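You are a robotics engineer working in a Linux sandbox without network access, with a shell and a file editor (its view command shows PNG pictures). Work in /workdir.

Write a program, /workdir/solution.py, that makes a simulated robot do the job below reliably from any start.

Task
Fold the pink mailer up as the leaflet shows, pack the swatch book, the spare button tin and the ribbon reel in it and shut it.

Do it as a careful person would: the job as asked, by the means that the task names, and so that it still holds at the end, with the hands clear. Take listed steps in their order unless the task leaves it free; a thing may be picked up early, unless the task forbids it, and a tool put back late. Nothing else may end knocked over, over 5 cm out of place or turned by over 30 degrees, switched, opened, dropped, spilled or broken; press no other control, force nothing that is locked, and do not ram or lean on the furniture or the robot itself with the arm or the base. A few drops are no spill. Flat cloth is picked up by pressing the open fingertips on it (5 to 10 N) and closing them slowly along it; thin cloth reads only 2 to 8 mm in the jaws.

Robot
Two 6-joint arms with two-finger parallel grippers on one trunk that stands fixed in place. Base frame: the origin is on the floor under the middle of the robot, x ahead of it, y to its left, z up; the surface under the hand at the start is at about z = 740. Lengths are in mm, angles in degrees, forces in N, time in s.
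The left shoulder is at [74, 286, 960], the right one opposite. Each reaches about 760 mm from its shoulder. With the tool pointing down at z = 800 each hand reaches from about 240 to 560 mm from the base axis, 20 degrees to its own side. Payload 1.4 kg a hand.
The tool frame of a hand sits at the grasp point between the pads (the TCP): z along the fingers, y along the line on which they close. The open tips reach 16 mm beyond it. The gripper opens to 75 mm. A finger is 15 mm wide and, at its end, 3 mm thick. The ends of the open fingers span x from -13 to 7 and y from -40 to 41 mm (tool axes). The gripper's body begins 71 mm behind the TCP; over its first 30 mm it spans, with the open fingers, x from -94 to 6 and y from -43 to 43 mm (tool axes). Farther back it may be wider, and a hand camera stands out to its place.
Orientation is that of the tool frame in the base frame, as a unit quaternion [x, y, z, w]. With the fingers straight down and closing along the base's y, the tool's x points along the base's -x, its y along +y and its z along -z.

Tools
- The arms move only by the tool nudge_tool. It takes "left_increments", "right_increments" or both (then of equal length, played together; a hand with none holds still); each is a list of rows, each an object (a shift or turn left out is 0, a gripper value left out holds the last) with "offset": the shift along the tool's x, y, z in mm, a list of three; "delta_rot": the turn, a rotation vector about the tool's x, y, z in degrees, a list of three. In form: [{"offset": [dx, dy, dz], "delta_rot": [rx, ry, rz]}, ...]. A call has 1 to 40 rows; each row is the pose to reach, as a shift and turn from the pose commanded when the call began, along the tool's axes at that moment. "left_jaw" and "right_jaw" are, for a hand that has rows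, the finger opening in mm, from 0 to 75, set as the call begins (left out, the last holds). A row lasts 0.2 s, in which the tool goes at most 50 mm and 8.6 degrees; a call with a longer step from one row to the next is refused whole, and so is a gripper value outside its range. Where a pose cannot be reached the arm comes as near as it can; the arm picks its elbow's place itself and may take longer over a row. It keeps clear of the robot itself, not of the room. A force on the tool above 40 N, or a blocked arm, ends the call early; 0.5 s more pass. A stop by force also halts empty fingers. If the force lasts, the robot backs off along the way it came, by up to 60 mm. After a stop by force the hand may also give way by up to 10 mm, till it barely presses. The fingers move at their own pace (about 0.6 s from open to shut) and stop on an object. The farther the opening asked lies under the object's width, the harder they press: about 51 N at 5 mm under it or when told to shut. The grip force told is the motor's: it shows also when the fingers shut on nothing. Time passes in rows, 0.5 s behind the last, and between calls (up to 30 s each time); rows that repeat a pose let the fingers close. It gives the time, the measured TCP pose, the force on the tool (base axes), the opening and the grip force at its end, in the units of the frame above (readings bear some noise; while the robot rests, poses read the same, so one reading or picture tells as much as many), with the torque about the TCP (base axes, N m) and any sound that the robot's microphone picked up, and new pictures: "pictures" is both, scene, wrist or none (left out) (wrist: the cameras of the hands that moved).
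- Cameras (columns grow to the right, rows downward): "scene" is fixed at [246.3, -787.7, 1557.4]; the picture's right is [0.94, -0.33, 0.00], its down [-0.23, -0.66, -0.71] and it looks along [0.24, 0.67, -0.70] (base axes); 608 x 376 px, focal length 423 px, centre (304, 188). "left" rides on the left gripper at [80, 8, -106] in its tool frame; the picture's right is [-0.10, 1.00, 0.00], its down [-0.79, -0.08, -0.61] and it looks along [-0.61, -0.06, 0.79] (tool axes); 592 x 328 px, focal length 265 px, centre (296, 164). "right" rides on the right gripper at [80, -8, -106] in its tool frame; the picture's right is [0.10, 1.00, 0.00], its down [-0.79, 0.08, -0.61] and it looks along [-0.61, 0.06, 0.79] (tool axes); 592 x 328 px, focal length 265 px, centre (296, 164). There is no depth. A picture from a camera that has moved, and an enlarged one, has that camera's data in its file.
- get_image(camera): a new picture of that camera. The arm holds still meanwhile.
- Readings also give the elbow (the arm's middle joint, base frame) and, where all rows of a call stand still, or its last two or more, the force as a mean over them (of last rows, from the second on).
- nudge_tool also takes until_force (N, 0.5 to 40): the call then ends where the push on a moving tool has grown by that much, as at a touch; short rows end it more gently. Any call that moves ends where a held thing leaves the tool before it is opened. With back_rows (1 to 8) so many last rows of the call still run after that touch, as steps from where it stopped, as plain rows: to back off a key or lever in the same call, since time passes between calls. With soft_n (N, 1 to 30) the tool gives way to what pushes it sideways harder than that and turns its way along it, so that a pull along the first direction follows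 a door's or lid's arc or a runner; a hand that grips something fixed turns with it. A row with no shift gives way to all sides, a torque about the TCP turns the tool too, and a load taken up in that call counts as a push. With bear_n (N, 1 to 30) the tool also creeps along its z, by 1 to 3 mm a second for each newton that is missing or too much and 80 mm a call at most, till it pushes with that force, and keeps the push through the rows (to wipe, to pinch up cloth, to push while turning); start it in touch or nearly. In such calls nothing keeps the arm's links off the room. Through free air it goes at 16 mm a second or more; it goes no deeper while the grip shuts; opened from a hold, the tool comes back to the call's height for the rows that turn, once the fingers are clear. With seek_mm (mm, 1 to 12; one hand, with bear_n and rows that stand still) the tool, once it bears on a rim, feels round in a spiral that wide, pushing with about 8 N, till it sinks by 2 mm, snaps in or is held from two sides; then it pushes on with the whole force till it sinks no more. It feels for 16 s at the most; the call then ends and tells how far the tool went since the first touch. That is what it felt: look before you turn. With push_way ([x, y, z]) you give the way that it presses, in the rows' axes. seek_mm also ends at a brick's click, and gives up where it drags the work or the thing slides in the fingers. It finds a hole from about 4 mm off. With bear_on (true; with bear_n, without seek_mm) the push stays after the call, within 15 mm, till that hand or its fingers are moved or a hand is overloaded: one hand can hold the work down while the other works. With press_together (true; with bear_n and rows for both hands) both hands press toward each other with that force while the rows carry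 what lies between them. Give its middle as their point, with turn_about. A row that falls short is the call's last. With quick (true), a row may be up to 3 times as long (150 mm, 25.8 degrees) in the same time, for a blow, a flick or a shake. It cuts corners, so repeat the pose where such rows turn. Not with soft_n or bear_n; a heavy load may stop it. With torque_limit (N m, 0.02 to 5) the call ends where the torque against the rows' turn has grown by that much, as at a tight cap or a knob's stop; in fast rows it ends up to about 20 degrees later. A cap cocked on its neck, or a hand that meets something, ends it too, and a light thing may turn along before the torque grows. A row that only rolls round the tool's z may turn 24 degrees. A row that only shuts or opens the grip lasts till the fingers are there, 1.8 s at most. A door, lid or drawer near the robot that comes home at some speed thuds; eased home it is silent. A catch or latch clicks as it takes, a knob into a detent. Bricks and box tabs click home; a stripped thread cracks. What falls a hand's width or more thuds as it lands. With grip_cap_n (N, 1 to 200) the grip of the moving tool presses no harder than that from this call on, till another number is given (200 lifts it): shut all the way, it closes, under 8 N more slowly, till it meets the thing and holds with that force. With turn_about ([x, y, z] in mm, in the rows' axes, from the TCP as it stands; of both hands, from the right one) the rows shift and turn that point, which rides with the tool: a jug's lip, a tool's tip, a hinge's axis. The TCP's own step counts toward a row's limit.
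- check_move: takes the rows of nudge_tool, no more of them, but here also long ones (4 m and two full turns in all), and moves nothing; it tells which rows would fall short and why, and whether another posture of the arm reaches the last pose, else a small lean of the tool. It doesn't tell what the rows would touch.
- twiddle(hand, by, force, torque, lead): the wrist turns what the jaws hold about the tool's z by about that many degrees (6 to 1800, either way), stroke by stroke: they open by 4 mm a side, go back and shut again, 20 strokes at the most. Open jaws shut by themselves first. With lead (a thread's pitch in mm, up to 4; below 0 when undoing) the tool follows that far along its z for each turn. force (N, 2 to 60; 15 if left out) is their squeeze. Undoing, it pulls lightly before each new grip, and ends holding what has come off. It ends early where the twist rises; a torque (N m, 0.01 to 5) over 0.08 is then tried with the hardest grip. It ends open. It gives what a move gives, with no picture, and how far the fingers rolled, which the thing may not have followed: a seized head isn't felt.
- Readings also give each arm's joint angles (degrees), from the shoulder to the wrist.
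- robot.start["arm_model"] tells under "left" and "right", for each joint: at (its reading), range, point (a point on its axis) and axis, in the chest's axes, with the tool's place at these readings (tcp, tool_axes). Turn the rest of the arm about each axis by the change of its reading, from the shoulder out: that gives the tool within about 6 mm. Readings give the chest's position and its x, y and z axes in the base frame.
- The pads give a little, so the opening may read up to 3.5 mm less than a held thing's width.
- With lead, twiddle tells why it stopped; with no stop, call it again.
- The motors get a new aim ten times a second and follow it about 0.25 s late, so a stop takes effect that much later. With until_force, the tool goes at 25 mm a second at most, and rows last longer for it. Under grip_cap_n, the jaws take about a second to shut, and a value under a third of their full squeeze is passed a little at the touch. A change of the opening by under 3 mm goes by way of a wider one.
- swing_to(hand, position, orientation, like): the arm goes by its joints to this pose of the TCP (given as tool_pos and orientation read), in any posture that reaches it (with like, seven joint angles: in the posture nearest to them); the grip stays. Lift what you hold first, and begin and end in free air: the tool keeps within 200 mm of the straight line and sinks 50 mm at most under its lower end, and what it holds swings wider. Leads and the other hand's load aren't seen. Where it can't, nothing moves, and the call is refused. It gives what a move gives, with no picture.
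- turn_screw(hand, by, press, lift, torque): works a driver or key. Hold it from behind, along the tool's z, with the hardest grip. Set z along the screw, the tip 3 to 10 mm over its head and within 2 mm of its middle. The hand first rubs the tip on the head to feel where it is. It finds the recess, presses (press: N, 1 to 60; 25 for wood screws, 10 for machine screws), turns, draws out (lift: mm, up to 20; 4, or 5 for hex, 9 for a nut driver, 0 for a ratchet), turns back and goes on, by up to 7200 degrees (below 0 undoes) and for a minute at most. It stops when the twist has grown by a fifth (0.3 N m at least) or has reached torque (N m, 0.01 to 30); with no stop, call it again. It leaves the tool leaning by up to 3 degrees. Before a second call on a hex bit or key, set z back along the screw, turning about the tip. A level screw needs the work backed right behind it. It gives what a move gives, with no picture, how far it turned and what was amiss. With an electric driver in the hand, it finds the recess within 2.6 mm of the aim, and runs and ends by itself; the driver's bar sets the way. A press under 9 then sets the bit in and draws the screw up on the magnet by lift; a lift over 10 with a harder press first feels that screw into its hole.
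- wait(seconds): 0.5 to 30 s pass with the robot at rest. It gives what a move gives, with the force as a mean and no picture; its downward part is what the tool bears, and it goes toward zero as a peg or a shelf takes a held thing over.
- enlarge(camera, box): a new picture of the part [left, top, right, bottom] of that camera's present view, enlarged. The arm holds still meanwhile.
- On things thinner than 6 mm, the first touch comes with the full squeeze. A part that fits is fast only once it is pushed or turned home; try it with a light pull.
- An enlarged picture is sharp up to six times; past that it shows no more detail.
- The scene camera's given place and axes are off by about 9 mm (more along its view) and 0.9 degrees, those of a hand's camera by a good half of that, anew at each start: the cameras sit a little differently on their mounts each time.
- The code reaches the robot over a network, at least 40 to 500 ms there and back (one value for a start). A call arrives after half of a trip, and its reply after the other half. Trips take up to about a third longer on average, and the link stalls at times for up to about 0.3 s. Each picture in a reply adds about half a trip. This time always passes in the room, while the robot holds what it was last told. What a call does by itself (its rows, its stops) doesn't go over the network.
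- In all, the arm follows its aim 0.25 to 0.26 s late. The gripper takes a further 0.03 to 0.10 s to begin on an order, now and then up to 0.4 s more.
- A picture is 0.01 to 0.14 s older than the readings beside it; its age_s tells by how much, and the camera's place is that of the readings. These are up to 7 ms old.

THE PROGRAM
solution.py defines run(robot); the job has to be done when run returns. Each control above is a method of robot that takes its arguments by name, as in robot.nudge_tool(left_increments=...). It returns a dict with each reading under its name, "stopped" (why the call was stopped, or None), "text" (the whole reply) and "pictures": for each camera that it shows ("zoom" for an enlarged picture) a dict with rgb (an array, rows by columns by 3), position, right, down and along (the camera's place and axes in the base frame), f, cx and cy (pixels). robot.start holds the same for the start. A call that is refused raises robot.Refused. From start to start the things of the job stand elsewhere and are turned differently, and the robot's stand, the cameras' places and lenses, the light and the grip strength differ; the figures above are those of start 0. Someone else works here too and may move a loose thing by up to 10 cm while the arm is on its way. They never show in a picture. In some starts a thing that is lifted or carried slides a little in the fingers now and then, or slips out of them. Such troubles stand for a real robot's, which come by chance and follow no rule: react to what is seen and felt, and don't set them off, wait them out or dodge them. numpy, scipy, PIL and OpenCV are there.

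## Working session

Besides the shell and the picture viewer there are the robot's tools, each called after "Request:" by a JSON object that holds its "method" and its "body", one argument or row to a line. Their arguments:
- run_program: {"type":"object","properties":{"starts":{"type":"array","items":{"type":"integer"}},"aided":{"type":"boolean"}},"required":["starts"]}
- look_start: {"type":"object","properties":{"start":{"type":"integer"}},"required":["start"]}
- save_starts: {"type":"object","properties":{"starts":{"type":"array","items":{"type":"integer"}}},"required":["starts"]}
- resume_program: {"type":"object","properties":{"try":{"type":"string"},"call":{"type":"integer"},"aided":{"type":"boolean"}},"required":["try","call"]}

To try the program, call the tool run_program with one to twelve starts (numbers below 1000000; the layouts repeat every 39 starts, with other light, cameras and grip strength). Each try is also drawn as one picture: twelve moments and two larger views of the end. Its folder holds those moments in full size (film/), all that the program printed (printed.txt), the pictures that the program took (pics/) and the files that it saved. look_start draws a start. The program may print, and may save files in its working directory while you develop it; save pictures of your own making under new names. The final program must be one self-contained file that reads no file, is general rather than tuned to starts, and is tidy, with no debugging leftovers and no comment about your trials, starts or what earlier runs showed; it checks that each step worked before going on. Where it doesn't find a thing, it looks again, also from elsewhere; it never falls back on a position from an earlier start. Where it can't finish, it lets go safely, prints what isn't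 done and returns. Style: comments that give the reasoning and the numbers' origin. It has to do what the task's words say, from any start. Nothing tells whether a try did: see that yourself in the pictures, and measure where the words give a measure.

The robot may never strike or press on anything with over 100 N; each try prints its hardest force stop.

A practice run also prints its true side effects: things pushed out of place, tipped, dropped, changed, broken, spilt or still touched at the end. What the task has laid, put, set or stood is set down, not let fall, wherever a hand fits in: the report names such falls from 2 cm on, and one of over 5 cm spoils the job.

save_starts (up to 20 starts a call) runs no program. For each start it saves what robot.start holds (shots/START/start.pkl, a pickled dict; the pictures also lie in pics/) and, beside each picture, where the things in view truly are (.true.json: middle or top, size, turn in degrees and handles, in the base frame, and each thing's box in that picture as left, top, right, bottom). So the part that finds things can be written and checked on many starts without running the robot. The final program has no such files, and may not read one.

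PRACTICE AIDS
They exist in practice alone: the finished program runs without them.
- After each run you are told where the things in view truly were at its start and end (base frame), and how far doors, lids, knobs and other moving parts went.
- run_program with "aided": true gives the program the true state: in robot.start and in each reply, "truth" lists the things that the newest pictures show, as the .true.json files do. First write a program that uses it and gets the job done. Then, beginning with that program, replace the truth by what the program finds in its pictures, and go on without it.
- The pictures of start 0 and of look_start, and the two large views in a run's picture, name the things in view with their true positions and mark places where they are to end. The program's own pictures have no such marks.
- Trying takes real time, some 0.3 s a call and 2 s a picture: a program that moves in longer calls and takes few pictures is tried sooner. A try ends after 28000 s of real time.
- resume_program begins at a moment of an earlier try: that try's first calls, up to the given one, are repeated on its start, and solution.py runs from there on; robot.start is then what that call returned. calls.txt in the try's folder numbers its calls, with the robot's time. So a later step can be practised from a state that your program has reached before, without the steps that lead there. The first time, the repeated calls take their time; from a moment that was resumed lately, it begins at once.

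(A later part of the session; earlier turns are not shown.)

```bash
cd /workdir; cat src/f_ops.py
```

```text
# ---------------------------------------------------------------- handling the card

FLIP_Y = np.diag([1., -1, 1, 1])
FLIP_X = np.diag([-1., 1, 1, 1])


class Place:
    """A frame in which hand poses and forces are written. It may be mirrored, for the other side or hand."""

    def __init__(self, frame):
        self.frame = frame
        self.flip = FLIP_Y if np.linalg.det(frame) < 0 else np.eye(4)

    def __call__(self, tip, yaw=0, lean=(0, 0), finger=(0, 0)):
        """As hand_pose, but at yaw 0 the camera is on the -y side."""
        return self.frame @ hand_pose(tip, yaw + 90, lean, finger) @ self.flip

    def turned(self, tip, axes, finger):
        axes = axes @ rot([0, 0, 90]) @ DOWN
        return self.frame @ pose(axes, np.asarray(tip, float) - axes @ [*finger, TIP]) @ self.flip

    def force(self, *force):
        return self.frame[:3, :3] @ np.array(force, float)

    def tip(self, arm, finger=(0, 0)):
        return apply(inverse(self.frame) @ arm.pose @ self.flip, [*finger, TIP])


def point_on(name, angles, out, along, off):
    """A point `out` from a panel's hinge, at `along` on it, and `off` the card to the inside."""
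    panel = PANELS[name]
    flat = panel.pivot + out * np.cross(EZ, panel.axis) + along * np.abs(panel.axis) + off * EZ
    return apply(panel_frames(angles)[name], flat)


def normal_of(name, angles):
    return panel_frames(angles)[name][:3, 2]


class Folder(Robot):
    def hold(self, arm, at, spot, yaw, lean, force=14):
        """Press the card to the table with the shut fingers."""
        self.move(arm, at((*spot, 10), yaw, lean), jaw=0)
        self.move(arm, at((*spot, 1.5), yaw, lean), step=7, push=(0, 0, -force))

    def let_up(self, arm, height=20):
        """Take the push off before moving on, or the fingers would drag the card along."""
        self.move(arm, shifted(arm.target, 8 * EZ), step=10)
        self.move(arm, shifted(arm.target, (height - 8) * EZ))

    def scoop(self, arm, at):
        """Work the outer finger under a flat flap. `at` has its origin on the edge, x pointing away from the card."""
        def hand(x, z, axes):
            return at.turned((x, 0, z), axes, (-6.5, -35))

        upright = rot([0, 6, 0])
        self.move(arm, hand(8, 20, upright), jaw=70)
        self.move(arm, hand(6, -1, upright), step=5, push=at.force(0, 0, -1.5))
        self.move(arm, (hand(-1, -1, upright), at.force(-3, 0, -1)), (hand(-1, 18, upright), at.force(-3, 0, 0.7)),
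                  (hand(-1, 1, upright), at.force(-3, 0, 0)), step=3.5)
        corner = rot([0, 5, 0]) @ rot([-1, 0, 0]) @ rot([0, 0, 4])
        self.move(arm, hand(4, 2, upright), (hand(4, -1, corner), at.force(0, 0, -1.5)), step=5)
        self.move(arm, hand(-1, -1, corner), step=4, push=at.force(-4, 0, -1))
        spun = rot([18, 0, 0]) @ corner
        turned = rot([0, 0, -14]) @ spun
        laid = rot([0, 37, 0]) @ turned
        self.move(arm, *(hand(-1, 14, axes) for axes in (corner, spun, turned, laid)), step=4, turn=4,
                  push=at.force(-4, 0, 0.7))
        self.move(arm, hand(-17, 14, laid), step=5, push=at.force(-1, 0, 0.5))

    def edge(self, arm, x, y, facing):
        """The place for scooping at this point of the outline; the left hand works as the right one's mirror."""
        return Place(self.box @ pose(rot([0, 0, facing]), (x, y, 0)) @ (FLIP_Y if arm is self.left else np.eye(4)))

    def raise_back(self):
        at, left, right = Place(self.box), self.left, self.right
        self.swing(right, at((0, -25, 70), -90, (0, -55)))
        self.hold(right, at, (0, -25), -90, (0, -55), 20)
        edge = self.edge(left, -20, 305.6, 90)
        self.swing(left, edge.turned((8, 0, 80), rot([0, 6, 0]), (-6.5, -35)))
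        self.scoop(left, edge)
        self.see((0, 150, 30), 300)

        def arc(angle, out=228):
            return at(point_on("back", {"back": angle}, out, -20, -1.5), -90,
                      (np.interp(angle, [5, 30], [-10, -25]), np.interp(angle, [5, 30], [42, 30])), (0, 35))

        self.move(left, *((arc(angle), 1.2 * at.force(*normal_of("back", {"back": angle})))
                          for angle in range(10, 131, 10)), step=14)
        self.see((0, 50, 100), 300)
        self.move(left, *(arc(angle) for angle in range(120, 59, -10)), arc(50, 240), arc(48, 275), step=20)
        self.see((0, 100, 100), 300)

    def crease_back(self):
        at, left, right = Place(self.box), self.left, self.right
        self.let_up(right, 12)
        self.hold(right, at, (0, -50), -90, (0, -55))

        def nose(angle, out, lean, force=0):
            angles = {"back": angle}
            return (at(point_on("back", angles, out, 0, -4), -90, (np.interp(out, [80, 220], [-12, -28]), lean)),
                    force * at.force(*normal_of("back", angles)))

        self.move(left, nose(45, 265, 38), jaw=0)
        self.move(left, nose(45, 215, 42), nose(70, 205, 42), nose(85, 160, 42, 0.4), nose(95, 110, 38, 1),
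                  nose(110, 70, 30, 2), nose(125, 60, 22, 3), nose(137, 60, 15, 3), step=12)
        self.see((0, 0, 60), 300)
        last = nose(147, 60, 15, 8)
        self.move(left, last, step=4)
        self.see((0, 0, 60), 300)
        self.press_on(left, last[0], 14)
        self.see((0, 0, 60), 300)
        self.move(left, nose(125, 62, 22), nose(100, 70, 35), nose(70, 85, 52), step=12)
        self.see((0, 0, 60), 300)

    def on_lid(self, angle, out=225):
        return Place(self.box)(point_on("back", {"back": angle}, out, -20, 4), -90, (-30, 5))

    def tilt_up(self):
        at, left, right = Place(self.box), self.left, self.right
        self.let_up(right)
        self.move(right, at((40, -150, 60), -90, (0, -50)))
        self.move(left, at((-20, 150, 200), -90, (-30, 30)), self.on_lid(68, 285), self.on_lid(100, 285), self.on_lid(100))
        self.move(left, *(self.on_lid(angle) for angle in (90, 80, 70, 60, 52, 46)), step=14)
        self.see((0, 0, 60), 300)

    def raise_front(self):
        left, right = self.left, self.right

        def hand(angle, tilt=0, out=50):
            frame = turn_about(PANELS["back"].pivot, (-tilt, 0, 0))
            tip = point_on("front", {"front": angle}, out, 22 + (50 - out) / 2, 0)
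            return Place(self.box).turned(apply(frame, tip),
                                          rot([90 - angle - tilt, 0, 0]) @ rot([0, -25, 0]) @ rot([0, 0, -90]), (0, 0))

        self.move(right, hand(10, 20, 95), jaw=75)
        self.move(right, hand(10, 20), step=12)
        self.grip(right, 0)
        self.see((0, 0, 60), 300)
        self.move(left, self.on_lid(60), self.on_lid(70, 285))
        self.move(right, hand(25, 10), hand(45, 1), step=8, turn=4)
        self.box = box_pose(395, 90, -5)
        self.move(right, hand(60, 1), step=10)
        self.move(right, *(hand(angle) for angle in range(75, 106, 15)), turn=5, push=(0, 0, -3))
        self.see((0, 0, 60), 300)
        self.move(right, *(hand(angle) for angle in (90, 70, 52)))
        self.grip(right, 30)
        self.move(right, hand(52, 0, 100))
        self.see((0, 0, 60), 300)

    def crease_front(self):
        at, left, right = Place(self.box), self.left, self.right

        def nose(angle, force=0, out=56):
            angles = {"front": angle}
            return (at(point_on("front", angles, out, -30, -4), -90, (0, -50)),
                    force * at.force(*normal_of("front", angles)))

        self.move(right, nose(30, 0, 100), jaw=0)
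        self.move(left, self.on_lid(95, 280), at((-55, 20, 110), -90, (-10, 0)))
        self.hold(left, at, (-55, 30), -90, (-10, 0), 18)
        self.see((0, 0, 60), 300)
        self.move(right, nose(30), nose(45), nose(60, 1), nose(80, 2), nose(95, 3), step=8)
        self.see((0, -50, 30))
        self.move(right, nose(110, 3), nose(125, 3), nose(137, 3), step=8)
        self.see((0, -50, 30))
        self.move(right, nose(158, 13, 54), step=4)
        self.see((0, -50, 30))
        self.move(right, nose(125), nose(100), nose(70, 0, 70), step=12)
        self.see((0, -50, 30))

    def side(self, arm):
        """The mailer's frame, mirrored for the left hand so that +x is always the hand's own side."""
        return Place(self.box @ (FLIP_X if arm is self.left else np.eye(4)))

    def handle(self, arm, up=0):
        return self.side(arm)((48, -56.5, 50 + up), 90, (33, 0))

    def take_handle(self, arm):
        self.move(arm, self.handle(arm, 45), jaw=45)
        self.move(arm, self.handle(arm), step=10)
        self.grip(arm, 0)
        arm.anchor = self.handle(arm)

    def bring_round(self):
        at, left, right = Place(self.box), self.left, self.right
        self.move(right, at((-30, -160, 90), -90, (0, -40)))
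        self.park(right)
        self.let_up(left, 90)
        self.take_handle(left)
        for place in ((385, 150, -20), (370, 185, -45), (375, 150, -70), (380, 70, -90), (378, 0, -90)):
            self.box = box_pose(*place)
            self.move(left, self.handle(left, 1), step=15, turn=4)
        left.anchor = self.handle(left)
        self.press_handle(left)
        self.look()

    def fold_back_ear(self, arm):
        at = self.side(arm)

        def nose(angle, force=0, out=34):
            angles = {"back": 87, "back ear R": angle}
            return (at(point_on("back ear R", angles, out, 76, -4), -22, (46, np.interp(angle, [0, 80], [-15, -25]))),
                    force * at.force(*normal_of("back ear R", angles)))

        self.swing(arm, at((190, 40, 90), -22, (46, -15)))
        self.move(arm, at((170, 88, 24), -22, (46, -15)), jaw=0)
        self.move(arm, at((125, 90, 20), -22, (46, -15)), step=12)
        self.move(arm, nose(0, 1), nose(20, 2.5), nose(40, 2.5), nose(60, 2.5), nose(80, 2.5), nose(95, 2.5), step=7)
        self.move(arm, nose(70), nose(45), at((175, 40, 50), -22, (46, -20)), at((200, 0, 70), 35, (46, -20)), step=14)

        def shove(angle, force=0, out=41):
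            angles = {"back": np.interp(angle, [60, 175], [80, 58]), "back ear R": angle}
            return (at(point_on("back ear R", angles, out, 84, -5), 90, (46, -22)),
                    force * at.force(*normal_of("back ear R", angles)))

        self.move(arm, at((175, 45, 50), 90, (46, -22)), shove(25, 0, 48), step=14)
        self.move(arm, shove(50), shove(70, 1), *(shove(angle, 2.2) for angle in (90, 110, 130, 150)), shove(175, 2.5), step=7)
        self.see((90, 0, 30), 150)
        self.move(arm, *(shove(angle) for angle in (150, 120, 90, 60)), at((165, 10, 60), 90, (40, -10)), step=12)

    def fold_front_ear(self, arm):
        at = self.side(arm)

        def nose(angle, force=0, out=38):
            angles = {"front": 90, "front ear R": angle}
            return (at(point_on("front ear R", angles, out, -98.5, -4), 95, (32, 12)),
                    force * at.force(*normal_of("front ear R", angles)))

        self.move(arm, at((175, -60, 70), 95, (32, 12)), at((165, -85, 50), 95, (32, 12)), nose(-30, 0, 45))
        self.move(arm, nose(0, 1), *(nose(angle, 2) for angle in range(20, 161, 20)), step=7)
        self.see((90, 0, 30), 150)
        self.move(arm, *(nose(angle) for angle in (130, 100, 60)), at((160, -30, 90), 95, (32, 12)), step=12)

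    def draw_lid(self, arm):
        at = self.side(arm)

        def hook(angle, x, force=0):
            angles = {"back": angle}
            return (at(point_on("back", angles, 135, x, -4), -60, (50, -5)), force * at.force(*normal_of("back", angles)))

        self.move(arm, at((185, -20, 100), 0, (40, 0)), hook(80, 175), hook(57, 170), hook(57, 125))
        self.move(arm, hook(75, 125), hook(95, 125, 0.5), step=12)
        self.see((90, 0, 30), 150)
        self.move(arm, hook(78, 125), hook(76, 175), step=8)
        self.see((90, 0, 30), 150)

    def under_flap(self, arm, outer, top, out, lean, jaw=0, force=0):
        at, angles = self.side(arm), {"outer R": outer, "top R": top}
        return (at(point_on("top R", angles, out, -22, -2), 0, (lean, -18), (0, jaw / 2 + 2)),
                force * at.force(*normal_of("top R", angles)))

    def start_side(self, arm):
        at, other = self.side(arm), self.left if arm is self.right else self.right
        self.move(arm, at((230, -20, 80), 0, (50, 0)), at((275, -28, 12), 0, (52, -8)), jaw=0)
        self.move(other, other.anchor, shifted(other.anchor, 32 * EZ), step=8)
        self.move(arm, at((226, -28, 8), 0, (52, -8)), step=10)
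        self.move(other, other.anchor, step=8)
        self.press_handle(other)
        self.move(arm, *(self.under_flap(arm, angle, 0, 58, 50, 0, 1.3) for angle in (15, 30, 45, 55)), step=10)
        self.see((90, 0, 30), 200)
        self.move(arm, *(self.under_flap(arm, angle, 0, out, 50) for angle, out in ((35, 58), (20, 62), (15, 105))), step=14)
        self.move(arm, at((270, -35, 130), 0, (45, 0)))
        self.see((90, 0, 30), 200)

    def roll_side(self, arm):
        at = self.side(arm)

        def nose(*values):
            return self.under_flap(arm, *values)

        self.move(arm, at((270, -35, 130), 0, (45, 0)), nose(12, 0, 105, 50), nose(12, 0, 58, 50), jaw=0)
        self.move(arm, *(nose(angle, 0, 58, 50, 0, 1) for angle in (30, 45, 60)), step=10)
        self.move(arm, nose(60, 0, 58, 45, 52, 1), jaw=52, step=12)
        self.move(arm, nose(75, 0, 56, 40, 52, 1), nose(90, 5, 54, 35, 52, 1.5), step=10)
        self.see((90, 0, 30), 200)
        self.move(arm, nose(90, 25, 52, 28, 52, 3), nose(90, 50, 50, 18, 52, 3), step=8)
        self.see((90, 0, 30), 200)
        self.move(arm, nose(90, 75, 46, 6, 52, 3), nose(90, 95, 45, 0, 52, 3), step=8)
        self.see((90, 0, 30), 200)
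        self.roll_down(arm)

    def roll_down(self, arm):
        at = self.side(arm)

        def fork(x, z, jaw, force=0):
            return at((x, -22, z), 0, (0, -18), (0, -jaw / 2)), (0, 0, -force)

        self.move(arm, fork(97, 62, 52, 3), fork(95, 54, 52, 3), step=6)
        for jaw, z, force in ((42, 48, 3), (33, 43, 3), (24, 40, 3), (15, 38, 3)):
            self.move(arm, fork(95, z, jaw, force), jaw=jaw, step=6)
            self.see((90, 0, 30), 200)
        self.sounds.clear()
        for jaw in (8.8, 8.3, 9.4, 8.0):
            self.move(arm, fork(95, 40, jaw), jaw=jaw, rest=2)
            for z, force in ((34, 3), (26, 6), (20, 9)):
                self.move(arm, fork(95, z, jaw, force), step=4)
                if self.clicks() >= 2:
                    break
            self.see((90, 0, 30), 200)
            self.move(arm, shifted(arm.pose, 2 * EZ), step=6)
            self.grip(arm, 24 if self.clicks() >= 2 else 13)
            if self.clicks() >= 2:
                break
            self.move(arm, fork(97, 42, 13), step=8)
        self.move(arm, fork(102, 105, 24))
        self.see((90, 0, 30), 200)

    def clicks(self):
        return " ".join(self.sounds).count("click")

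    def press_handle(self, arm):
        self.move(arm, arm.anchor, push=(0, 0, -12), step=7)

    def swap_hold(self, arm):
        other = self.left if arm is self.right else self.right
        self.move(arm, self.side(arm)((110, -70, 130), 90, (33, 0)))
        self.take_handle(arm)
        self.move(other, other.anchor, step=7)
        self.grip(other, 45)
        self.move(other, self.handle(other, 45), self.side(other)((130, -70, 130), 70, (35, 0)))
        self.press_handle(arm)
        self.look()

    def fold_sides(self):
        left, right = self.left, self.right
        self.fold_back_ear(right)
        self.fold_front_ear(right)
        self.swap_hold(right)
        self.ckpt("swap1")
        self.fold_back_ear(left)
        self.fold_front_ear(left)
        self.start_side(left)
        self.look()
        self.draw_lid(left)
        self.roll_side(left)
        self.swap_hold(left)
        self.ckpt("swap2")
        self.start_side(right)
        self.look()
        self.roll_side(right)
        self.ckpt("tray")

    def drop_handle(self, arm):
        self.move(arm, arm.anchor, step=7)
        self.grip(arm, 45)
        self.move(arm, self.handle(arm, 45), self.side(arm)((130, -70, 130), 70, (35, 0)))

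    def fold_wing(self, arm):
        at = self.side(arm)

        def nose(angle, force=0, out=54):
            angles = {"back": 83.5, "lid": np.interp(angle, [0, 20, 60, 100], [0, 10, 4, 0]), "wing R": angle}
            lean = np.interp(angle, [0, 70, 172], [55, 52, 36]), np.interp(angle, [0, 70, 172], [0, -22, -48])
            return (at(point_on("wing R", angles, out, 190, -4), 45, lean),
                    force * at.force(*normal_of("wing R", angles)))

        self.move(arm, at((185, 20, 135), 45, (55, 0)), at((175, 90, 132), 45, (55, 0)), nose(-15), jaw=0)
        self.move(arm, nose(0, 1), nose(20, 3), nose(40, 3), step=7)
        self.see((60, 50, 100), 200)
        self.move(arm, *(nose(angle, 2) for angle in range(60, 161, 20)), nose(175, 2.5), step=8)
        self.see((60, 50, 100), 200)
        self.move(arm, *(nose(angle) for angle in (150, 120, 90, 65)), at((160, 0, 140), 45, (52, -22)), step=12)
        self.see((60, 50, 100), 200)

    def slide_to(self, arm, *places):
        for place in places:
            self.box = box_pose(*place)
            self.move(arm, self.handle(arm, 1), step=15, turn=4)
        arm.anchor = self.handle(arm)
        self.press_handle(arm)
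        self.look()

    def fold_tuck(self, arm):
        at = self.side(arm)

        def hand(angle, out=30, force=0):
            angles = {"back": 83.5, "tuck": angle}
            return (at.turned(point_on("tuck", angles, out, 25 + (out - 30) * 0.7, 0),
                              rot([angle - 6.5, 0, 0]) @ rot([0, 35, 0]) @ rot([0, 0, 90]), (0, 0)),
                    at.force(0, force, 0))

        self.move(arm, at((170, 30, 230), 90, (40, 0)), hand(0, 78), jaw=45)
        self.move(arm, hand(0), step=10)
        self.grip(arm, 0)
        self.see((0, 50, 150), 200)
        self.move(arm, hand(20, 30, 2), hand(40, 30, 2), turn=4)
        self.see((0, 50, 150), 200)
        self.move(arm, *(hand(angle, 30, 1.3) for angle in (60, 80, 96)), turn=4)
        self.see((0, 50, 150), 200)
        self.move(arm, hand(75), hand(50))
        self.grip(arm, 30)
        self.move(arm, hand(50, 90))
        self.see((0, 50, 150), 200)

    def shut_lid(self, arm):
        other = self.left if arm is self.right else self.right
        at = self.side(arm)
        self.move(other, self.side(other)((100, -10, 110), 0, (28, -15)), jaw=0)
        self.move(other, self.side(other)((90.5, -5, 82), 0, (28, -15)))
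        self.move(other, self.side(other)((90.5, -5, 74.6), 0, (28, -15)), step=5, push=(0, 0, -12))

        def fork(rise, up=0, along=0, across=0, lean=None):
            back = np.interp(rise, [75, 96.5], [91, 83.5])
            angles = {"back": back, "lid": 180 - back - rise}
            axes = rot([82 - rise if lean is None else lean, 0, 0]) @ rot([0, 20, 0])
            tip = point_on("lid", angles, 85, 0, -1.4) + up * axes[:, 2]
            return (at.turned(tip, axes @ rot([0, 0, 90]), (0, -22)),
                    at.force(*panel_frames(angles)["lid"][:3, :3] @ [0, -along, across]))

        self.move(arm, fork(96.5, 75), jaw=44)
        self.move(arm, fork(96.5, 45), fork(92, 15, 2.5), fork(85, 0, 3.3), step=7)
        self.see((0, 0, 120), 200)
        self.move(arm, *(fork(rise, 0, 3, 2.5) for rise in (75, 65)), turn=3)
        self.see((0, 0, 120), 200)
        self.move(arm, *(fork(rise, 0, 2.5, 1.5) for rise in (55, 45, 38)), turn=3)
        self.see((0, 0, 120), 200)
        self.move(arm, *(fork(rise, 0, 2.5, 1.5) for rise in (32, 27)), turn=2)
        self.see((0, 0, 120), 200)
        self.move(arm, fork(23, 0, 1, 2, 42), fork(17, 0, 0, 2.5, 28), step=5, turn=3)
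        self.see((0, 0, 120), 200)
        self.move(arm, fork(8, 0, 0, 3, 20), fork(-2, 0, 0, 7, 15), step=5)
        self.see((0, 0, 120), 200)
        self.move(arm, fork(3, 0, 0, 0, 15), fork(3, 60, 0, 0, 15), step=10)
        self.let_up(other, 40)
        self.see((0, 0, 120), 200)
```

```bash
cd /workdir; cat src/g_items.py dev/exp.py dev/build.py solution.py
```

```text
# ---------------------------------------------------------------- the three things

class Thing:
    def __init__(self, name, hand, length, width):
        self.name, self.hand, self.length, self.width = name, hand, length, width
        self.round = length == width
        self.place = None                   # its frame on the table, x along its length

    def gap(self, points):
        """How far these points lie outside its outline, seen from above."""
        local = np.abs(apply(inverse(self.place), points)[:, :2])
        if self.round:
            return np.hypot(*local.T) - self.width / 2
        return np.hypot(*np.maximum(local - [self.length / 2, self.width / 2], 0).T)


def lying(x, y, yaw=0, z=TABLE):
    return pose(rot([0, 0, yaw]), [x, y, z])


def grasp_of(yaw, lean):
    """The hand in a thing's frame. It leans to its camera's side only, so that both fingertips stay level."""
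    return hand_pose((0, 0, 3 + lean / 10), yaw, (-lean * cosd(yaw), -lean * sind(yaw)))


class Packer(Folder):
    def choose_grasp(self, arm, thing, leans):
        others = [other for other in self.things if other is not thing and other.place is not None]
        prints = np.array([[x, y * (thing.width / 2 + 9), TIP] for x in (-20, -7, 6) for y in (-1, 1)])

        def merit(choice):
            hand = thing.place @ grasp_of(*choice)
            free = min([other.gap(apply(hand, prints)).min() for other in others] + [15])
            room = min(arm.room(hand), arm.room(shifted(hand, 35 * EZ)), 12)
            return min(free, room * 2) + 0.3 * (free + room) - choice[1] / 5

        return max(((yaw, lean) for yaw in range(0, 360, 15 if thing.round else 180) for lean in leans),
                   key=merit)

    def take(self, thing, leans=(0, 12, 24, 36)):
        arm = self.arms[thing.hand]
        for _ in range(6):
            self.find_thing(arm, thing)
            grasp = grasp_of(*self.choose_grasp(arm, thing, leans))
            seen = thing.place
            self.swing(arm, shifted(seen @ grasp, 60 * EZ))
            self.move(arm, shifted(seen @ grasp, 26 * EZ), jaw=thing.width + 18)
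            if not self.see_thing(arm, thing) or distance(seen, thing.place)[0] > 8:
                self.rise(arm, 60)
                continue
            hand = thing.place @ grasp
            self.move(arm, shifted(hand, 22 * EZ), hand, step=6)
            if arm.pose[2, 3] < hand[2, 3] + 7:
                self.grip(arm, 0, grip_cap_n=25)
                if abs(arm.opening - thing.width + 1) < 4:
                    return arm, grasp
                self.move(arm, shifted(hand, 3 * EZ), jaw=75)
            self.rise(arm, 60)
        raise Trouble(f"the {thing.name} could not be picked up")

    def set_aside(self, thing, x, y):
        arm, grasp = self.take(thing)
        yaw = max(range(0, 360, 15), key=lambda yaw: min(arm.room(lying(x, y, yaw) @ grasp), 15)
                  - distance(lying(x, y, yaw), thing.place)[1] / 50)
        goal = lying(x, y, yaw)
        self.move(arm, shifted(thing.place @ grasp, 24 * EZ), step=10)
        self.move(arm, shifted(goal @ grasp, 24 * EZ))
        self.move(arm, goal @ grasp, step=7)
        self.grip(arm, thing.width + 18, grip_cap_n=200)
        self.rise(arm, 60)
        thing.place = goal

    def pack(self, thing, x, y, lean):
        arm, grasp = self.take(thing, (lean,))
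        at = Place(self.box)

        def hand(height, x=x, y=y):
            return at((x, y, CARD / 2 + 3 + lean / 10 + height), 0, (0, -lean))

        self.move(arm, shifted(thing.place @ grasp, 24 * EZ), step=10)
        self.move(arm, hand(100, -170 * arm.side, -10), hand(100))
        self.move(arm, hand(15), step=15)
        self.move(arm, hand(0), step=5)
        self.grip(arm, thing.width + 8, grip_cap_n=200)
        self.move(arm, hand(100), step=15)
        self.move(arm, hand(100, -150 * arm.side, -50))
        self.park(arm)
        self.see((0, 0, 0), 150)
from core import *
import core,harness,pickle,os
from harness import say
class DB(Packer):
    """dev robot: logs every move"""
    def play(s,rows,jaws=None,rest=0,**o):
        try: return Robot.play(s,rows,jaws,rest,**o)
        finally:
            r=s.robot.log[s.robot.n]
            for a in set(rows)|set(jaws or {}):
                s.robot.stops.append((s.robot.n,a.side,a.goal.copy(),a.aim.copy(),a.q.copy(),a.way.copy(),a.push.copy(),a.opening))
                Mi=inverse(s.box) if getattr(s,"box",None) is not None else np.eye(4)
                f=lambda v,n=0:','.join(f'{x:.{n}f}' for x in v)
                say(f"[{s.robot.n}] {a.name[0]} {f(apply(Mi,a.tip))} off {f(Mi[:3,:3]@(a.tip-apply(a.target,[0,0,TIP])))} F {f(Mi[:3,:3]@a.force(),1)} o{a.opening:.0f}",(r['stopped'] or '')[:60],*[v for k,v in r.items() if k=='heard'])
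    def W(s,tip,yaw=0,lean=(0,0),finger=(0,0)):
        """hand pose in the mailer frame (yaw 0: camera to the front)"""
        return s.M@hand_pose(tip,yaw+90,lean,finger)
    def F(s,*f): return s.M[:3,:3]@np.array(f,float)
    def see(s,p=(0,0,30),w=230,*cams):
        c=s.scene;d=apply(s.box,p)-c['position'];z=d@c['along']
        u=c['cx']+c['f']*(d@c['right'])/z;v=c['cy']+c['f']*(d@c['down'])/z;k=w*c['f']/z
        s.call('enlarge',camera='scene',box=[int(x) for x in(max(0,u-k),max(0,v-k*.62),min(608,u+k),min(376,v+k*.62))]);n0=s.robot.n
        for cam in cams: s.call('get_image',camera=cam)
        T=s.robot.truth
        m=T['']
        A={k.replace('right ','R').replace('left ','L').replace(' wall','').replace('wall ','').replace(' ear','E').replace('lid ','').replace(' flap',''):round(v['now']) for k,v in T.items() if 'now' in v and v['n']>=n0};old=getattr(s,'oldA',{});s.oldA={**old,**A}
        say(f'   SEE {n0}: box',*[int(x) for x in m['centre']],m['yaw'],m['tilt'],*[f'{k}={v}' for k,v in A.items() if abs(v-old.get(k,0))>0])
    def zoom(s,arm,p,w=50):
        u=apply(inverse(camera_mount(arm.side,arm.errors)),p);u=u[:2]/u[2]*264.8+[296,164]
        return s.call('enlarge',camera=arm.name,box=[int(u[0]-w),int(u[1]-w*.55),int(u[0]+w),int(u[1]+w*.55)])
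    def peek(s,arm,p,w=60):
        s.zoom(arm,apply(inverse(arm.pose),apply(s.box,p)),w)
    def look(s): s.see();s.trueM()
    def trueM(s):
        T=s.robot.truth;n=T['']['n']
        LOC={'right outer wall':(93.2,0),'left outer wall':(-93.2,0),'front wall':(0,-56.5),'back wall':(0,56.5)}
        a=[0j];b=[complex(*T['']['centre'][:2])];ys=[]
        for k,v in LOC.items():
            if k in T and T[k]['n']==n: a.append(complex(*v));b.append(complex(*T[k]['pivot'][:2]))
        a=np.array(a);b=np.array(b);r=np.vdot(a-a.mean(),b-b.mean())+1e4*np.exp(1j*np.radians(T['']['yaw']));r/=abs(r);c=b.mean()-r*a.mean()
        s.M=box_pose(c.real,c.imag,np.degrees(np.angle(r)));s.box=s.M;return s.M
    def true_things(s):
        if not hasattr(s,'things'): s.things=[Thing('swatch book','left',85,52),Thing('spare button tin','right',46,46),Thing('ribbon reel','right',48,48)]
        for t in s.things:
            v=s.robot.truth.get(t.name)
            if v: t.place=lying(*v['centre'][:2],0 if t.round else v['yaw'])
    def find_thing(s,arm,thing): s.true_things()
    def see_thing(s,arm,thing): s.call('get_image',camera=arm.name);s.true_things();return True
    def ckpt(s,name):
        r=s.robot;s.robot=None;pickle.dump((r.n,s,r.truth),open(f'ck_{name}.pkl','wb'));s.robot=r;say('CKPT',name,r.n);print('CKPT',name,r.n)
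def begin(robot,ck=None):
    if ck is None:
        B=DB(harness.Proxy(robot));B.scene={k:v for k,v in robot.start['pictures']['scene'].items() if k!='rgb'};return B
    import glob
    n,B,tr=pickle.load(open(sorted(glob.glob(f'/workdir/runs/{ck[0]:03d}_*/ck_{ck[1]}.pkl'))[-1],'rb'));B.robot=harness.Proxy(robot,n);B.robot.truth=tr;B.left=B.arms['left'];B.right=B.arms['right']
    for a in B.arms.values(): a.push=getattr(a,'push',np.zeros(3))
    return B

def main(go,ck):
    def run(robot):
        B=begin(robot,ck);B.box=getattr(B,"box",getattr(B,"M",None))
        try: go(B)
        except Trouble as e: say('TROUBLE',e);print('TROUBLE',e);B.see()
        finally: B.robot.save()
    return run
import glob
open('/workdir/dev/core.py','w').write(''.join(open(f).read() for f in sorted(glob.glob('/workdir/src/*.py'))))
import sys
sys.path.insert(0,'/workdir/dev')
from exp import *
def go(B):
    right=B.right;left=B.left
    B.shut_lid(left)
    B.rise(left,150);B.park(left);B.park(right);B.see((0,0,50),150)
run=main(go,(62,'tuck'))
```

```bash
cd /workdir; cat dev/harness.py dev/expcal.py dev/model0.py dev/gn.py dev/truebox.py dev/layouts.py dev/show.py dev/lg.sh; cd dev; python3 layouts.py
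```

```text
"""dev harness: logging + checkpoints"""
import pickle,os,sys,glob,time
import numpy as np
from PIL import Image
np.set_printoptions(precision=1,suppress=True,linewidth=220)
def say(*a):
    with open('log.txt','a') as f: print(*a,file=f)
class Proxy:
    def __init__(s,robot,n=0):
        s._r=robot;s.start=robot.start;s.Refused=robot.Refused;s.n=n;s.log={n:robot.start};s.truth={};s._take(robot.start);s.hook=None;s.stops=[]
    def _take(s,r):
        for x in r.get('truth') or []: s.truth[x['name'].replace('pink mailer','').strip()]=dict(x,n=s.n)
    def __getattr__(s,name):
        if name.startswith('_'): raise AttributeError(name)
        def f(**k):
            r=getattr(s._r,name)(**k);s.n+=1;s.log[s.n]=dict(r,tool=name);s._take(r)
            return r
        return f
    def save(s): pickle.dump(s.log,open('log.pkl','wb'));pickle.dump(s.stops,open('stops.pkl','wb'))
from core import *
import core
from harness import say
import model0
def find_tip(c,u0):
    lum=c['rgb'].astype('f4').mean(-1);x,y=int(u0[0]),int(u0[1])
    p=cv2.resize(lum[y-22:y+26,x-22:x+22],None,fx=6,fy=6,interpolation=cv2.INTER_CUBIC)
    if np.percentile(p[:36],5)<85: return None
    thr=(np.median(p[:60])+np.percentile(p,4))/2
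    n,lab=cv2.connectedComponents((p<thr).astype('u1'));k=np.bincount(lab[-1][lab[-1]>0],minlength=2).argmax()
    if k==0: return None
    m=lab==k;top=np.argmax(m.any(1));xs=np.nonzero(m[top+9])[0]
    if top<10 or len(xs)>60: return None
    return np.array([x-22+(xs.mean()+.5)/6,y-22+(top)/6])
from gn import gn
TIPS=np.array([[5.4,-38.8,15.6],[5.4,38.8,15.6]])
def pj(C,P): p=apply(inverse(C),P);return p[...,:2]/p[...,2:]*264.8+[296,164]
def calibrate(B,M,n=14):
    rng=np.random.default_rng(1)
    park={h:hand_pose([330,430*SIDES[h],935],30*SIDES[h]) for h in SIDES}
    for h,a in B.arms.items(): B.swing(a,park[h])
    o,_=model0.outline();P=apply(M,np.c_[o,0*o[:,0]])
    for h,a in B.arms.items():
        X=camera_mount(a.side,a.errors);D=[];tips=[]
        while len(D)<n:
            ax=rng.normal(size=2);ax*=rng.uniform(0,45)/np.linalg.norm(ax)
            T=hand_pose([rng.uniform(240,520),rng.uniform(-100,250)*a.side,rng.uniform(810,920)],rng.uniform(-60,130)*-a.side,ax)
            q,mm=a.solve(T)
            if mm<10: continue
            path=[chain(a.side,a.goal+(q-a.goal)*t)[0] for t in np.linspace(0,1,12)]
            if min(p[2,3] for p in path)<815 or min((p@X)[0,3] for p in path)<190 or min(p[0,3] for p in path)<220: continue
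            u=pj(T@X,P);vis=(u[:,0]>0)&(u[:,0]<592)&(u[:,1]>0)&(u[:,1]<np.where(abs(u[:,0]-296)<80,280,170))
            if vis.sum()<190: continue
            B.swing(a,T,rest=2);c=B.call('get_image',camera=h)['pictures'][h]
            C,k,e=model0.fitflat(c,M);Pp,tg,m=model0.fitflat.obs
            say('cal',h,k,e,a.goal-a.q)
            D.append((a.q.copy(),a.way.copy(),Pp[::2],tg[::2]+.5,m[::2],gravity_torque(a.side,a.q),e))
            U=[find_tip(c,u) for u in pj(X,TIPS)]
            if all(u is not None for u in U): tips.append(U)
        tp=np.median(tips,0);say(tp,np.std(tips,0),len(tips))
        def res(x):
            X=camera_mount(a.side,x)
            return np.concatenate([((pj(true_pose(a.side,q,x,w,g)@X,Pp)-tg)*m).sum(1)*.5 for q,w,Pp,tg,m,g,e in D if e<.45]+[np.tile((pj(X,TIPS)-tp).ravel(),10)])
        x,r,sd=gn(res,np.zeros(35),ARM_SIGMA);say(h,'rms',2*1.48*np.median(abs(r)),x)
        B.swing(a,park[h]);a.errors=x
import numpy as np,cv2
from lib0 import *
TH=2.8
def sym(h): return h+[(-x,y) for x,y in h[::-1]]
def build():
    P={}
    def add(n,par,piv,ax,poly): P[n]=dict(par=par,piv=np.array([*piv,0.]),ax=np.array([*ax,0.]),poly=np.array(poly,float))
    add('floor',None,(0,0),(0,0),sym([(93.2,-56.5),(93.2,56.5)]))
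    add('front',"floor",(0,-56.5),(-1,0),sym([(0.01,-118.3),(7.8,-121.5),(11,-129.3),(90.7,-129.3),(90.7,-56.5)]))
    add('back','floor',(0,56.5),(1,0),sym([(90.6,56.5),(90.6,129.6)]))
    add('lid','back',(0,129.6),(1,0),sym([(83,129.6),(83,239.2)]))
    add('tuck','lid',(0,239.2),(1,0),sym([(77.7,239.2),(77.7,283.5),(76,291.8),(71.3,299),(64.2,303.9),(55.8,305.6)]))
    for n,s in(('R',1),('L',-1)):
        def side(name,par,x,poly): add(name+n,par,(s*x,0),(0,-s),[(s*a,b) for a,b in poly][::s])
        ear=[(90,59.8),(138.9,59.8),(142.9,63.8),(142.9,111.5),(117.5,125.7),(90,127.4)]
        side('bear','back',90,ear);side('fear','front',90,[(a,-b) for a,b in ear][::-1])
        side('outer','floor',93.2,[(93.2,-56.3),(98.2,-57.9),(166.4,-57.9),(166.4,57.9),(98.2,57.9),(93.2,56.3)])
        side('top','outer'+n,166.4,[(166.4,-53.9),(173.2,-53.9),(173.2,53.9),(166.4,53.9)])
        side('inner','top'+n,173.2,[(173.2,-53.9),(245,-50.6),(245,50.6),(173.2,53.9)])
        side('wing','lid',82,[(82,132.2),(92.3,133.6),(103.4,137.6),(115.9,145.4),(132.5,161.1),(146.4,178.5),(146.4,210),(82,232.8)])
    return P
PAN=build()
def frames(ang):
    F={}
    for n,p in PAN.items():
        if p['par'] is None: F[n]=np.eye(4);continue
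        R=rv(p['ax']*ang.get(n,0));F[n]=F[p['par']]@pose(R,p['piv']-R@p['piv'])
    return F
def inside(poly,q):
    a=poly[:,None,:];b=np.roll(poly,-1,0)[:,None,:]
    c=((a[...,1]>q[:,1])!=(b[...,1]>q[:,1]))&(q[:,0]<(b[...,0]-a[...,0])*(q[:,1]-a[...,1])/(b[...,1]-a[...,1]+1e-12)+a[...,0])
    return c.sum(0)%2==1
def outline(step=5):
    pts=[];nor=[]
    for n,p in PAN.items():
        for a,b in zip(p['poly'],np.roll(p['poly'],-1,0)):
            l=np.linalg.norm(b-a);k=int(l/step)
            if k<1: continue
            t=(b-a)/l
            for i in range(k): pts.append(a+(b-a)*(i+.5)/k);nor.append([t[1],-t[0]])
    pts=np.array(pts);nor=np.array(nor);ok=np.ones(len(pts),bool)
    for p in PAN.values(): ok&=~inside(p['poly'],pts+nor*6)&~inside(p['poly'],pts+nor*1)
    return pts[ok],nor[ok]
def camT(c): return pose(np.c_[c['right'],c['down'],c['along']],c['position'])
def proj(c,C,P):
    d=(P-C[:3,3])@C[:3,:3];return d[...,:2]/np.maximum(d[...,2:],1)*c['f']+[c['cx']-.5,c['cy']-.5]
def pinkness(rgb):
    f=rgb.astype('f4');return (f[...,0]+f[...,2]-2*f[...,1])/(f.sum(-1)+30)
def samp(im,uv): return cv2.remap(im,uv[...,0].astype('f4'),uv[...,1].astype('f4'),cv2.INTER_LINEAR,borderMode=cv2.BORDER_REPLICATE)
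def fitflat(c,M):
    """camera pose from the flat blank at M"""
    from scipy.optimize import least_squares
    o,n=outline();P=np.c_[o,np.full(len(o),TH/2)]@M[:3,:3].T+M[:3,3];N=np.c_[n,0*n[:,0]]@M[:3,:3].T
    C0=camT(c);k=pinkness(c['rgb']);lum=c['rgb'].astype('f4').mean(-1)
    hi=np.percentile(k,93);tab=np.median(k[k<hi*.4]);H,W=k.shape
    x=np.zeros(6);CC=lambda x:pose(rv(x[:3])@C0[:3,:3],C0[:3,3]+x[3:])
    for rad in(30,20,12,8,5,3,3):
        u=proj(c,CC(x),P);t=proj(c,CC(x),P+np.cross([0,0,1],N))-u;m=np.c_[t[:,1],-t[:,0]];m/=np.linalg.norm(m,axis=1)[:,None]
        m*=np.sign(((proj(c,CC(x),P+N)-u)*m).sum(1))[:,None]
        s=np.arange(-rad-3,rad+3.1,.5);uv=u[:,None]+m[:,None]*s[None,:,None]
        v=samp(k,uv);l=samp(lum,uv)
        g=(v[:,:-4]-v[:,4:]);g[:,:4]=0;g[:,-4:]=0;j=g.argmax(1);r=np.arange(len(j))
        gm,gp=g[r,np.maximum(j-1,0)],g[r,np.minimum(j+1,g.shape[1]-1)];d=s[j+2]+.5*np.clip(.5*(gp-gm)/(2*g[r,j]-gm-gp+1e-9),-.5,.5)
        ok=(g[r,j]>.35*(hi-tab))&(l[r,np.minimum(j+9,len(s)-1)]>.5*l[r,np.maximum(j-2,0)])&(u[:,0]>3)&(u[:,0]<W-3)&(u[:,1]>3)&(u[:,1]<H-3)
        tg=u+m*d[:,None]
        f=lambda x:np.r_[((proj(c,CC(x),P[ok])-tg[ok])*m[ok]).sum(1),x[:3]/4,x[3:]/15]
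        rr=least_squares(f,x,loss='cauchy',f_scale=max(.5,rad/6));x=rr.x
    good=np.abs(rr.fun[:-6])<1;fitflat.obs=(P[ok][good],tg[ok][good],m[ok][good])
    return CC(x),ok.sum(),np.median(np.abs(rr.fun))
import numpy as np
def gn(res,x,sig,nprior=0,it=8,scale=1.):
    for k in range(it):
        r=res(x);J=np.array([(res(x+e*sig*1e-3)-r)*1e3 for e in np.eye(len(x))]).T
        w=1/(1+(r/(scale*max(1,8/2**k)))**2)
        H=J.T@(J*w[:,None])+np.eye(len(x));x=x-sig*np.linalg.solve(H,J.T@(w*r)+x/sig)
    return x,res(x),np.sqrt(np.diag(np.linalg.inv(H)))*sig

import json,numpy as np
LOC={'':(0,0),'right outer wall':(130.0,0),'left outer wall':(-130,0),'right wall top':(169.9,0),'left wall top':(-169.9,0),'right inner wall':(209.05,0),'left inner wall':(-209.05,0),'front wall':(0,-92.9),'back wall':(0,93),'right front ear':(115.2,-91.6),'left front ear':(-115.2,-91.6),'right back ear':(115.2,91.6),'left back ear':(-115.2,91.6),'left lid wing':(-109.1,184),'right lid wing':(109.1,184),'lid':(0,184.5)}
def true_box(s):
    T={}
    for c in ['scene','left','right']:
        for t in json.load(open(f'/workdir/shots/{s}/pics/000_{c}.true.json'))['things']: T[t['name'].replace('pink mailer','').strip()]=t
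    a=np.array([complex(*LOC[k]) for k in LOC if k in T]);b=np.array([complex(*T[k]['centre'][:2]) for k in LOC if k in T])
    r=np.vdot(a-a.mean(),b-b.mean());r/=abs(r);c=b.mean()-r*a.mean()
    return c.real,c.imag,np.degrees(np.angle(r))
import json,sys,numpy as np
from truebox import true_box
def items(s):
    T={}
    for c in ['scene','left','right']:
        for t in json.load(open(f'/workdir/shots/{s}/pics/000_{c}.true.json'))['things']: T[t['name']]=t
    return {k.split()[-1]:(*T[k]['centre'][:2],T[k]['yaw']) for k in('swatch book','spare button tin','ribbon reel') if k in T}
if __name__=='__main__':
  for s in range(39):
    I=items(s);print(s,*[int(round(v)) for v in true_box(s)],'|',*[f"{k[0]}{int(v[0])},{int(v[1])}"+(f",{int(v[2])}" if k=='book' else '') for k,v in I.items()])
# show.py run idx:cam ... -> dev/a.png
import sys,pickle,glob
from PIL import Image,ImageDraw
def grid(ims,names,out,cols=3,scale=1):
    w=int(max(i.width for i in ims)*scale);h=int(max(i.height for i in ims)*scale)
    W=Image.new('RGB',(w*min(cols,len(ims)),h*((len(ims)+cols-1)//cols)))
    for i,(im,f) in enumerate(zip(ims,names)):
        im=im.resize((int(im.width*scale),int(im.height*scale)),Image.LANCZOS)
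        ImageDraw.Draw(im).text((3,3),f,fill=(255,255,0))
        W.paste(im,(w*(i%cols),h*(i//cols)))
    W.save(out)
def rundir(r): return sorted(glob.glob(f'/workdir/runs/{int(r):03d}_*'))[-1] if r!='l' else sorted(glob.glob('/workdir/runs/*'),key=lambda f:int(f.split('/')[-1].split('_')[0]))[-1]
if __name__=='__main__':
    a=sys.argv[1:];cols=3;sc=1
    while a[0].startswith('-'):
        if a[0]=='-c': cols=int(a[1])
        if a[0]=='-s': sc=float(a[1])
        a=a[2:]
    L=pickle.load(open(rundir(a[0])+'/log.pkl','rb'))
    ims=[];names=[]
    L=L if isinstance(L,dict) else dict(enumerate(L))
    sel=a[1:] or [str(i) for i in list(L)[1:]]
    for x in sel:
        i,_,c=x.partition(':')
        rng=range(int(i.split('-')[0]),int(i.split('-')[-1])+1)
        for i in rng:
          if i in L:
            for k,p in (L[i].get('pictures') or {}).items():
                if k.startswith(c): ims.append(Image.fromarray(p['rgb']));names.append(f'{i} {k}')
    grid(ims,names,'/workdir/dev/a.png',cols,sc); print(names)
#!/bin/sh
# last log: SEE lines with n preceding
f=$(sh /workdir/dev/rp.sh)/log.txt
if [ "$1" = a ]; then cut -c1-150 $f; else grep -B${1:-1} -v '^\[' $f | grep -v '^--' | cut -c1-150; fi
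0 308 -106 -66 | b437,315,-179 t501,-237 r426,-396
1 345 -17 -91 | b463,406,6 t465,-368 r474,-256
2 360 117 -78 | b403,454,-42 t284,-92 r473,-288
3 366 -72 -28 | b286,309,80 t520,-279 r334,-289
4 354 -69 -75 | b309,319,-56 t376,-366 r568,-219
5 462 91 -11 | b350,376,20 t583,-149 r510,-219
6 420 -69 -56 | b352,321,-46 t318,-422 r492,-421
7 518 87 9 | b339,550,-156 t488,-276 r400,-218
8 455 207 -9 | b315,510,5 t479,-171 r503,-343
9 285 12 -100 | b472,306,27 t467,-245 r328,-317
10 477 13 -158 | b334,255,78 t377,-386 r344,-183
11 421 38 -71 | b475,311,-41 t312,-234 r398,-268
12 407 86 -61 | b347,465,-83 t417,-173 r287,-219
13 397 -66 -79 | b392,347,140 t330,-305 r568,-297
14 400 16 -104 | b383,391,45 t329,-287 r558,-221
15 359 21 -78 | b436,341,-110 t519,-206 r386,-317
16 399 109 -14 | b300,452,52 t408,-145 r335,-71
17 442 132 -78 | b348,433,154 t393,-122 r376,-256
18 332 -60 -53 | b290,272,-103 t240,-338 r409,-421
19 451 152 -51 | b427,470,175 t423,-271 r437,-350
20 321 1 -88 | b516,305,72 t236,-213 r472,-276
21 401 76 -114 | b378,419,96 t334,-435 r378,-239
22 480 119 -67 | b265,307,-130 t409,-236 r486,-363
23 403 -35 -67 | b444,338,4 t296,-288 r414,-282
24 439 136 -174 | b332,355,-39 t335,-294 r574,-188
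25 449 128 166 | b321,336,129 t258,-246 r243,-145
26 421 25 -100 | b326,299,-29 t329,-436 r519,-372
27 394 -29 -65 | b390,272,88 t323,-272 r536,-369
28 415 -72 -78 | b305,291,-41 t347,-296 r547,-382
29 305 -90 -99 | b300,247,-90 t368,-366 r525,-336
30 460 18 -42 | b356,301,-101 t385,-255 r491,-324
31 384 109 -61 | b445,527,-136 t329,-224 r424,-225
32 468 211 -12 | b341,574,33 t546,-160 r323,-21
33 383 31 -82 | b352,351,-55 t433,-304 r561,-203
34 443 79 -168 | b327,409,166 t304,-221 r383,-239
35 366 128 -72 | b508,424,176 t504,-158 r373,-211
36 411 67 -89 | b556,295,-53 t301,-125 r342,-296
37 390 -27 -120 | b412,349,24 t496,-347 r340,-332
38 373 97 -159 | b419,321,165 t370,-286 r528,-265
```

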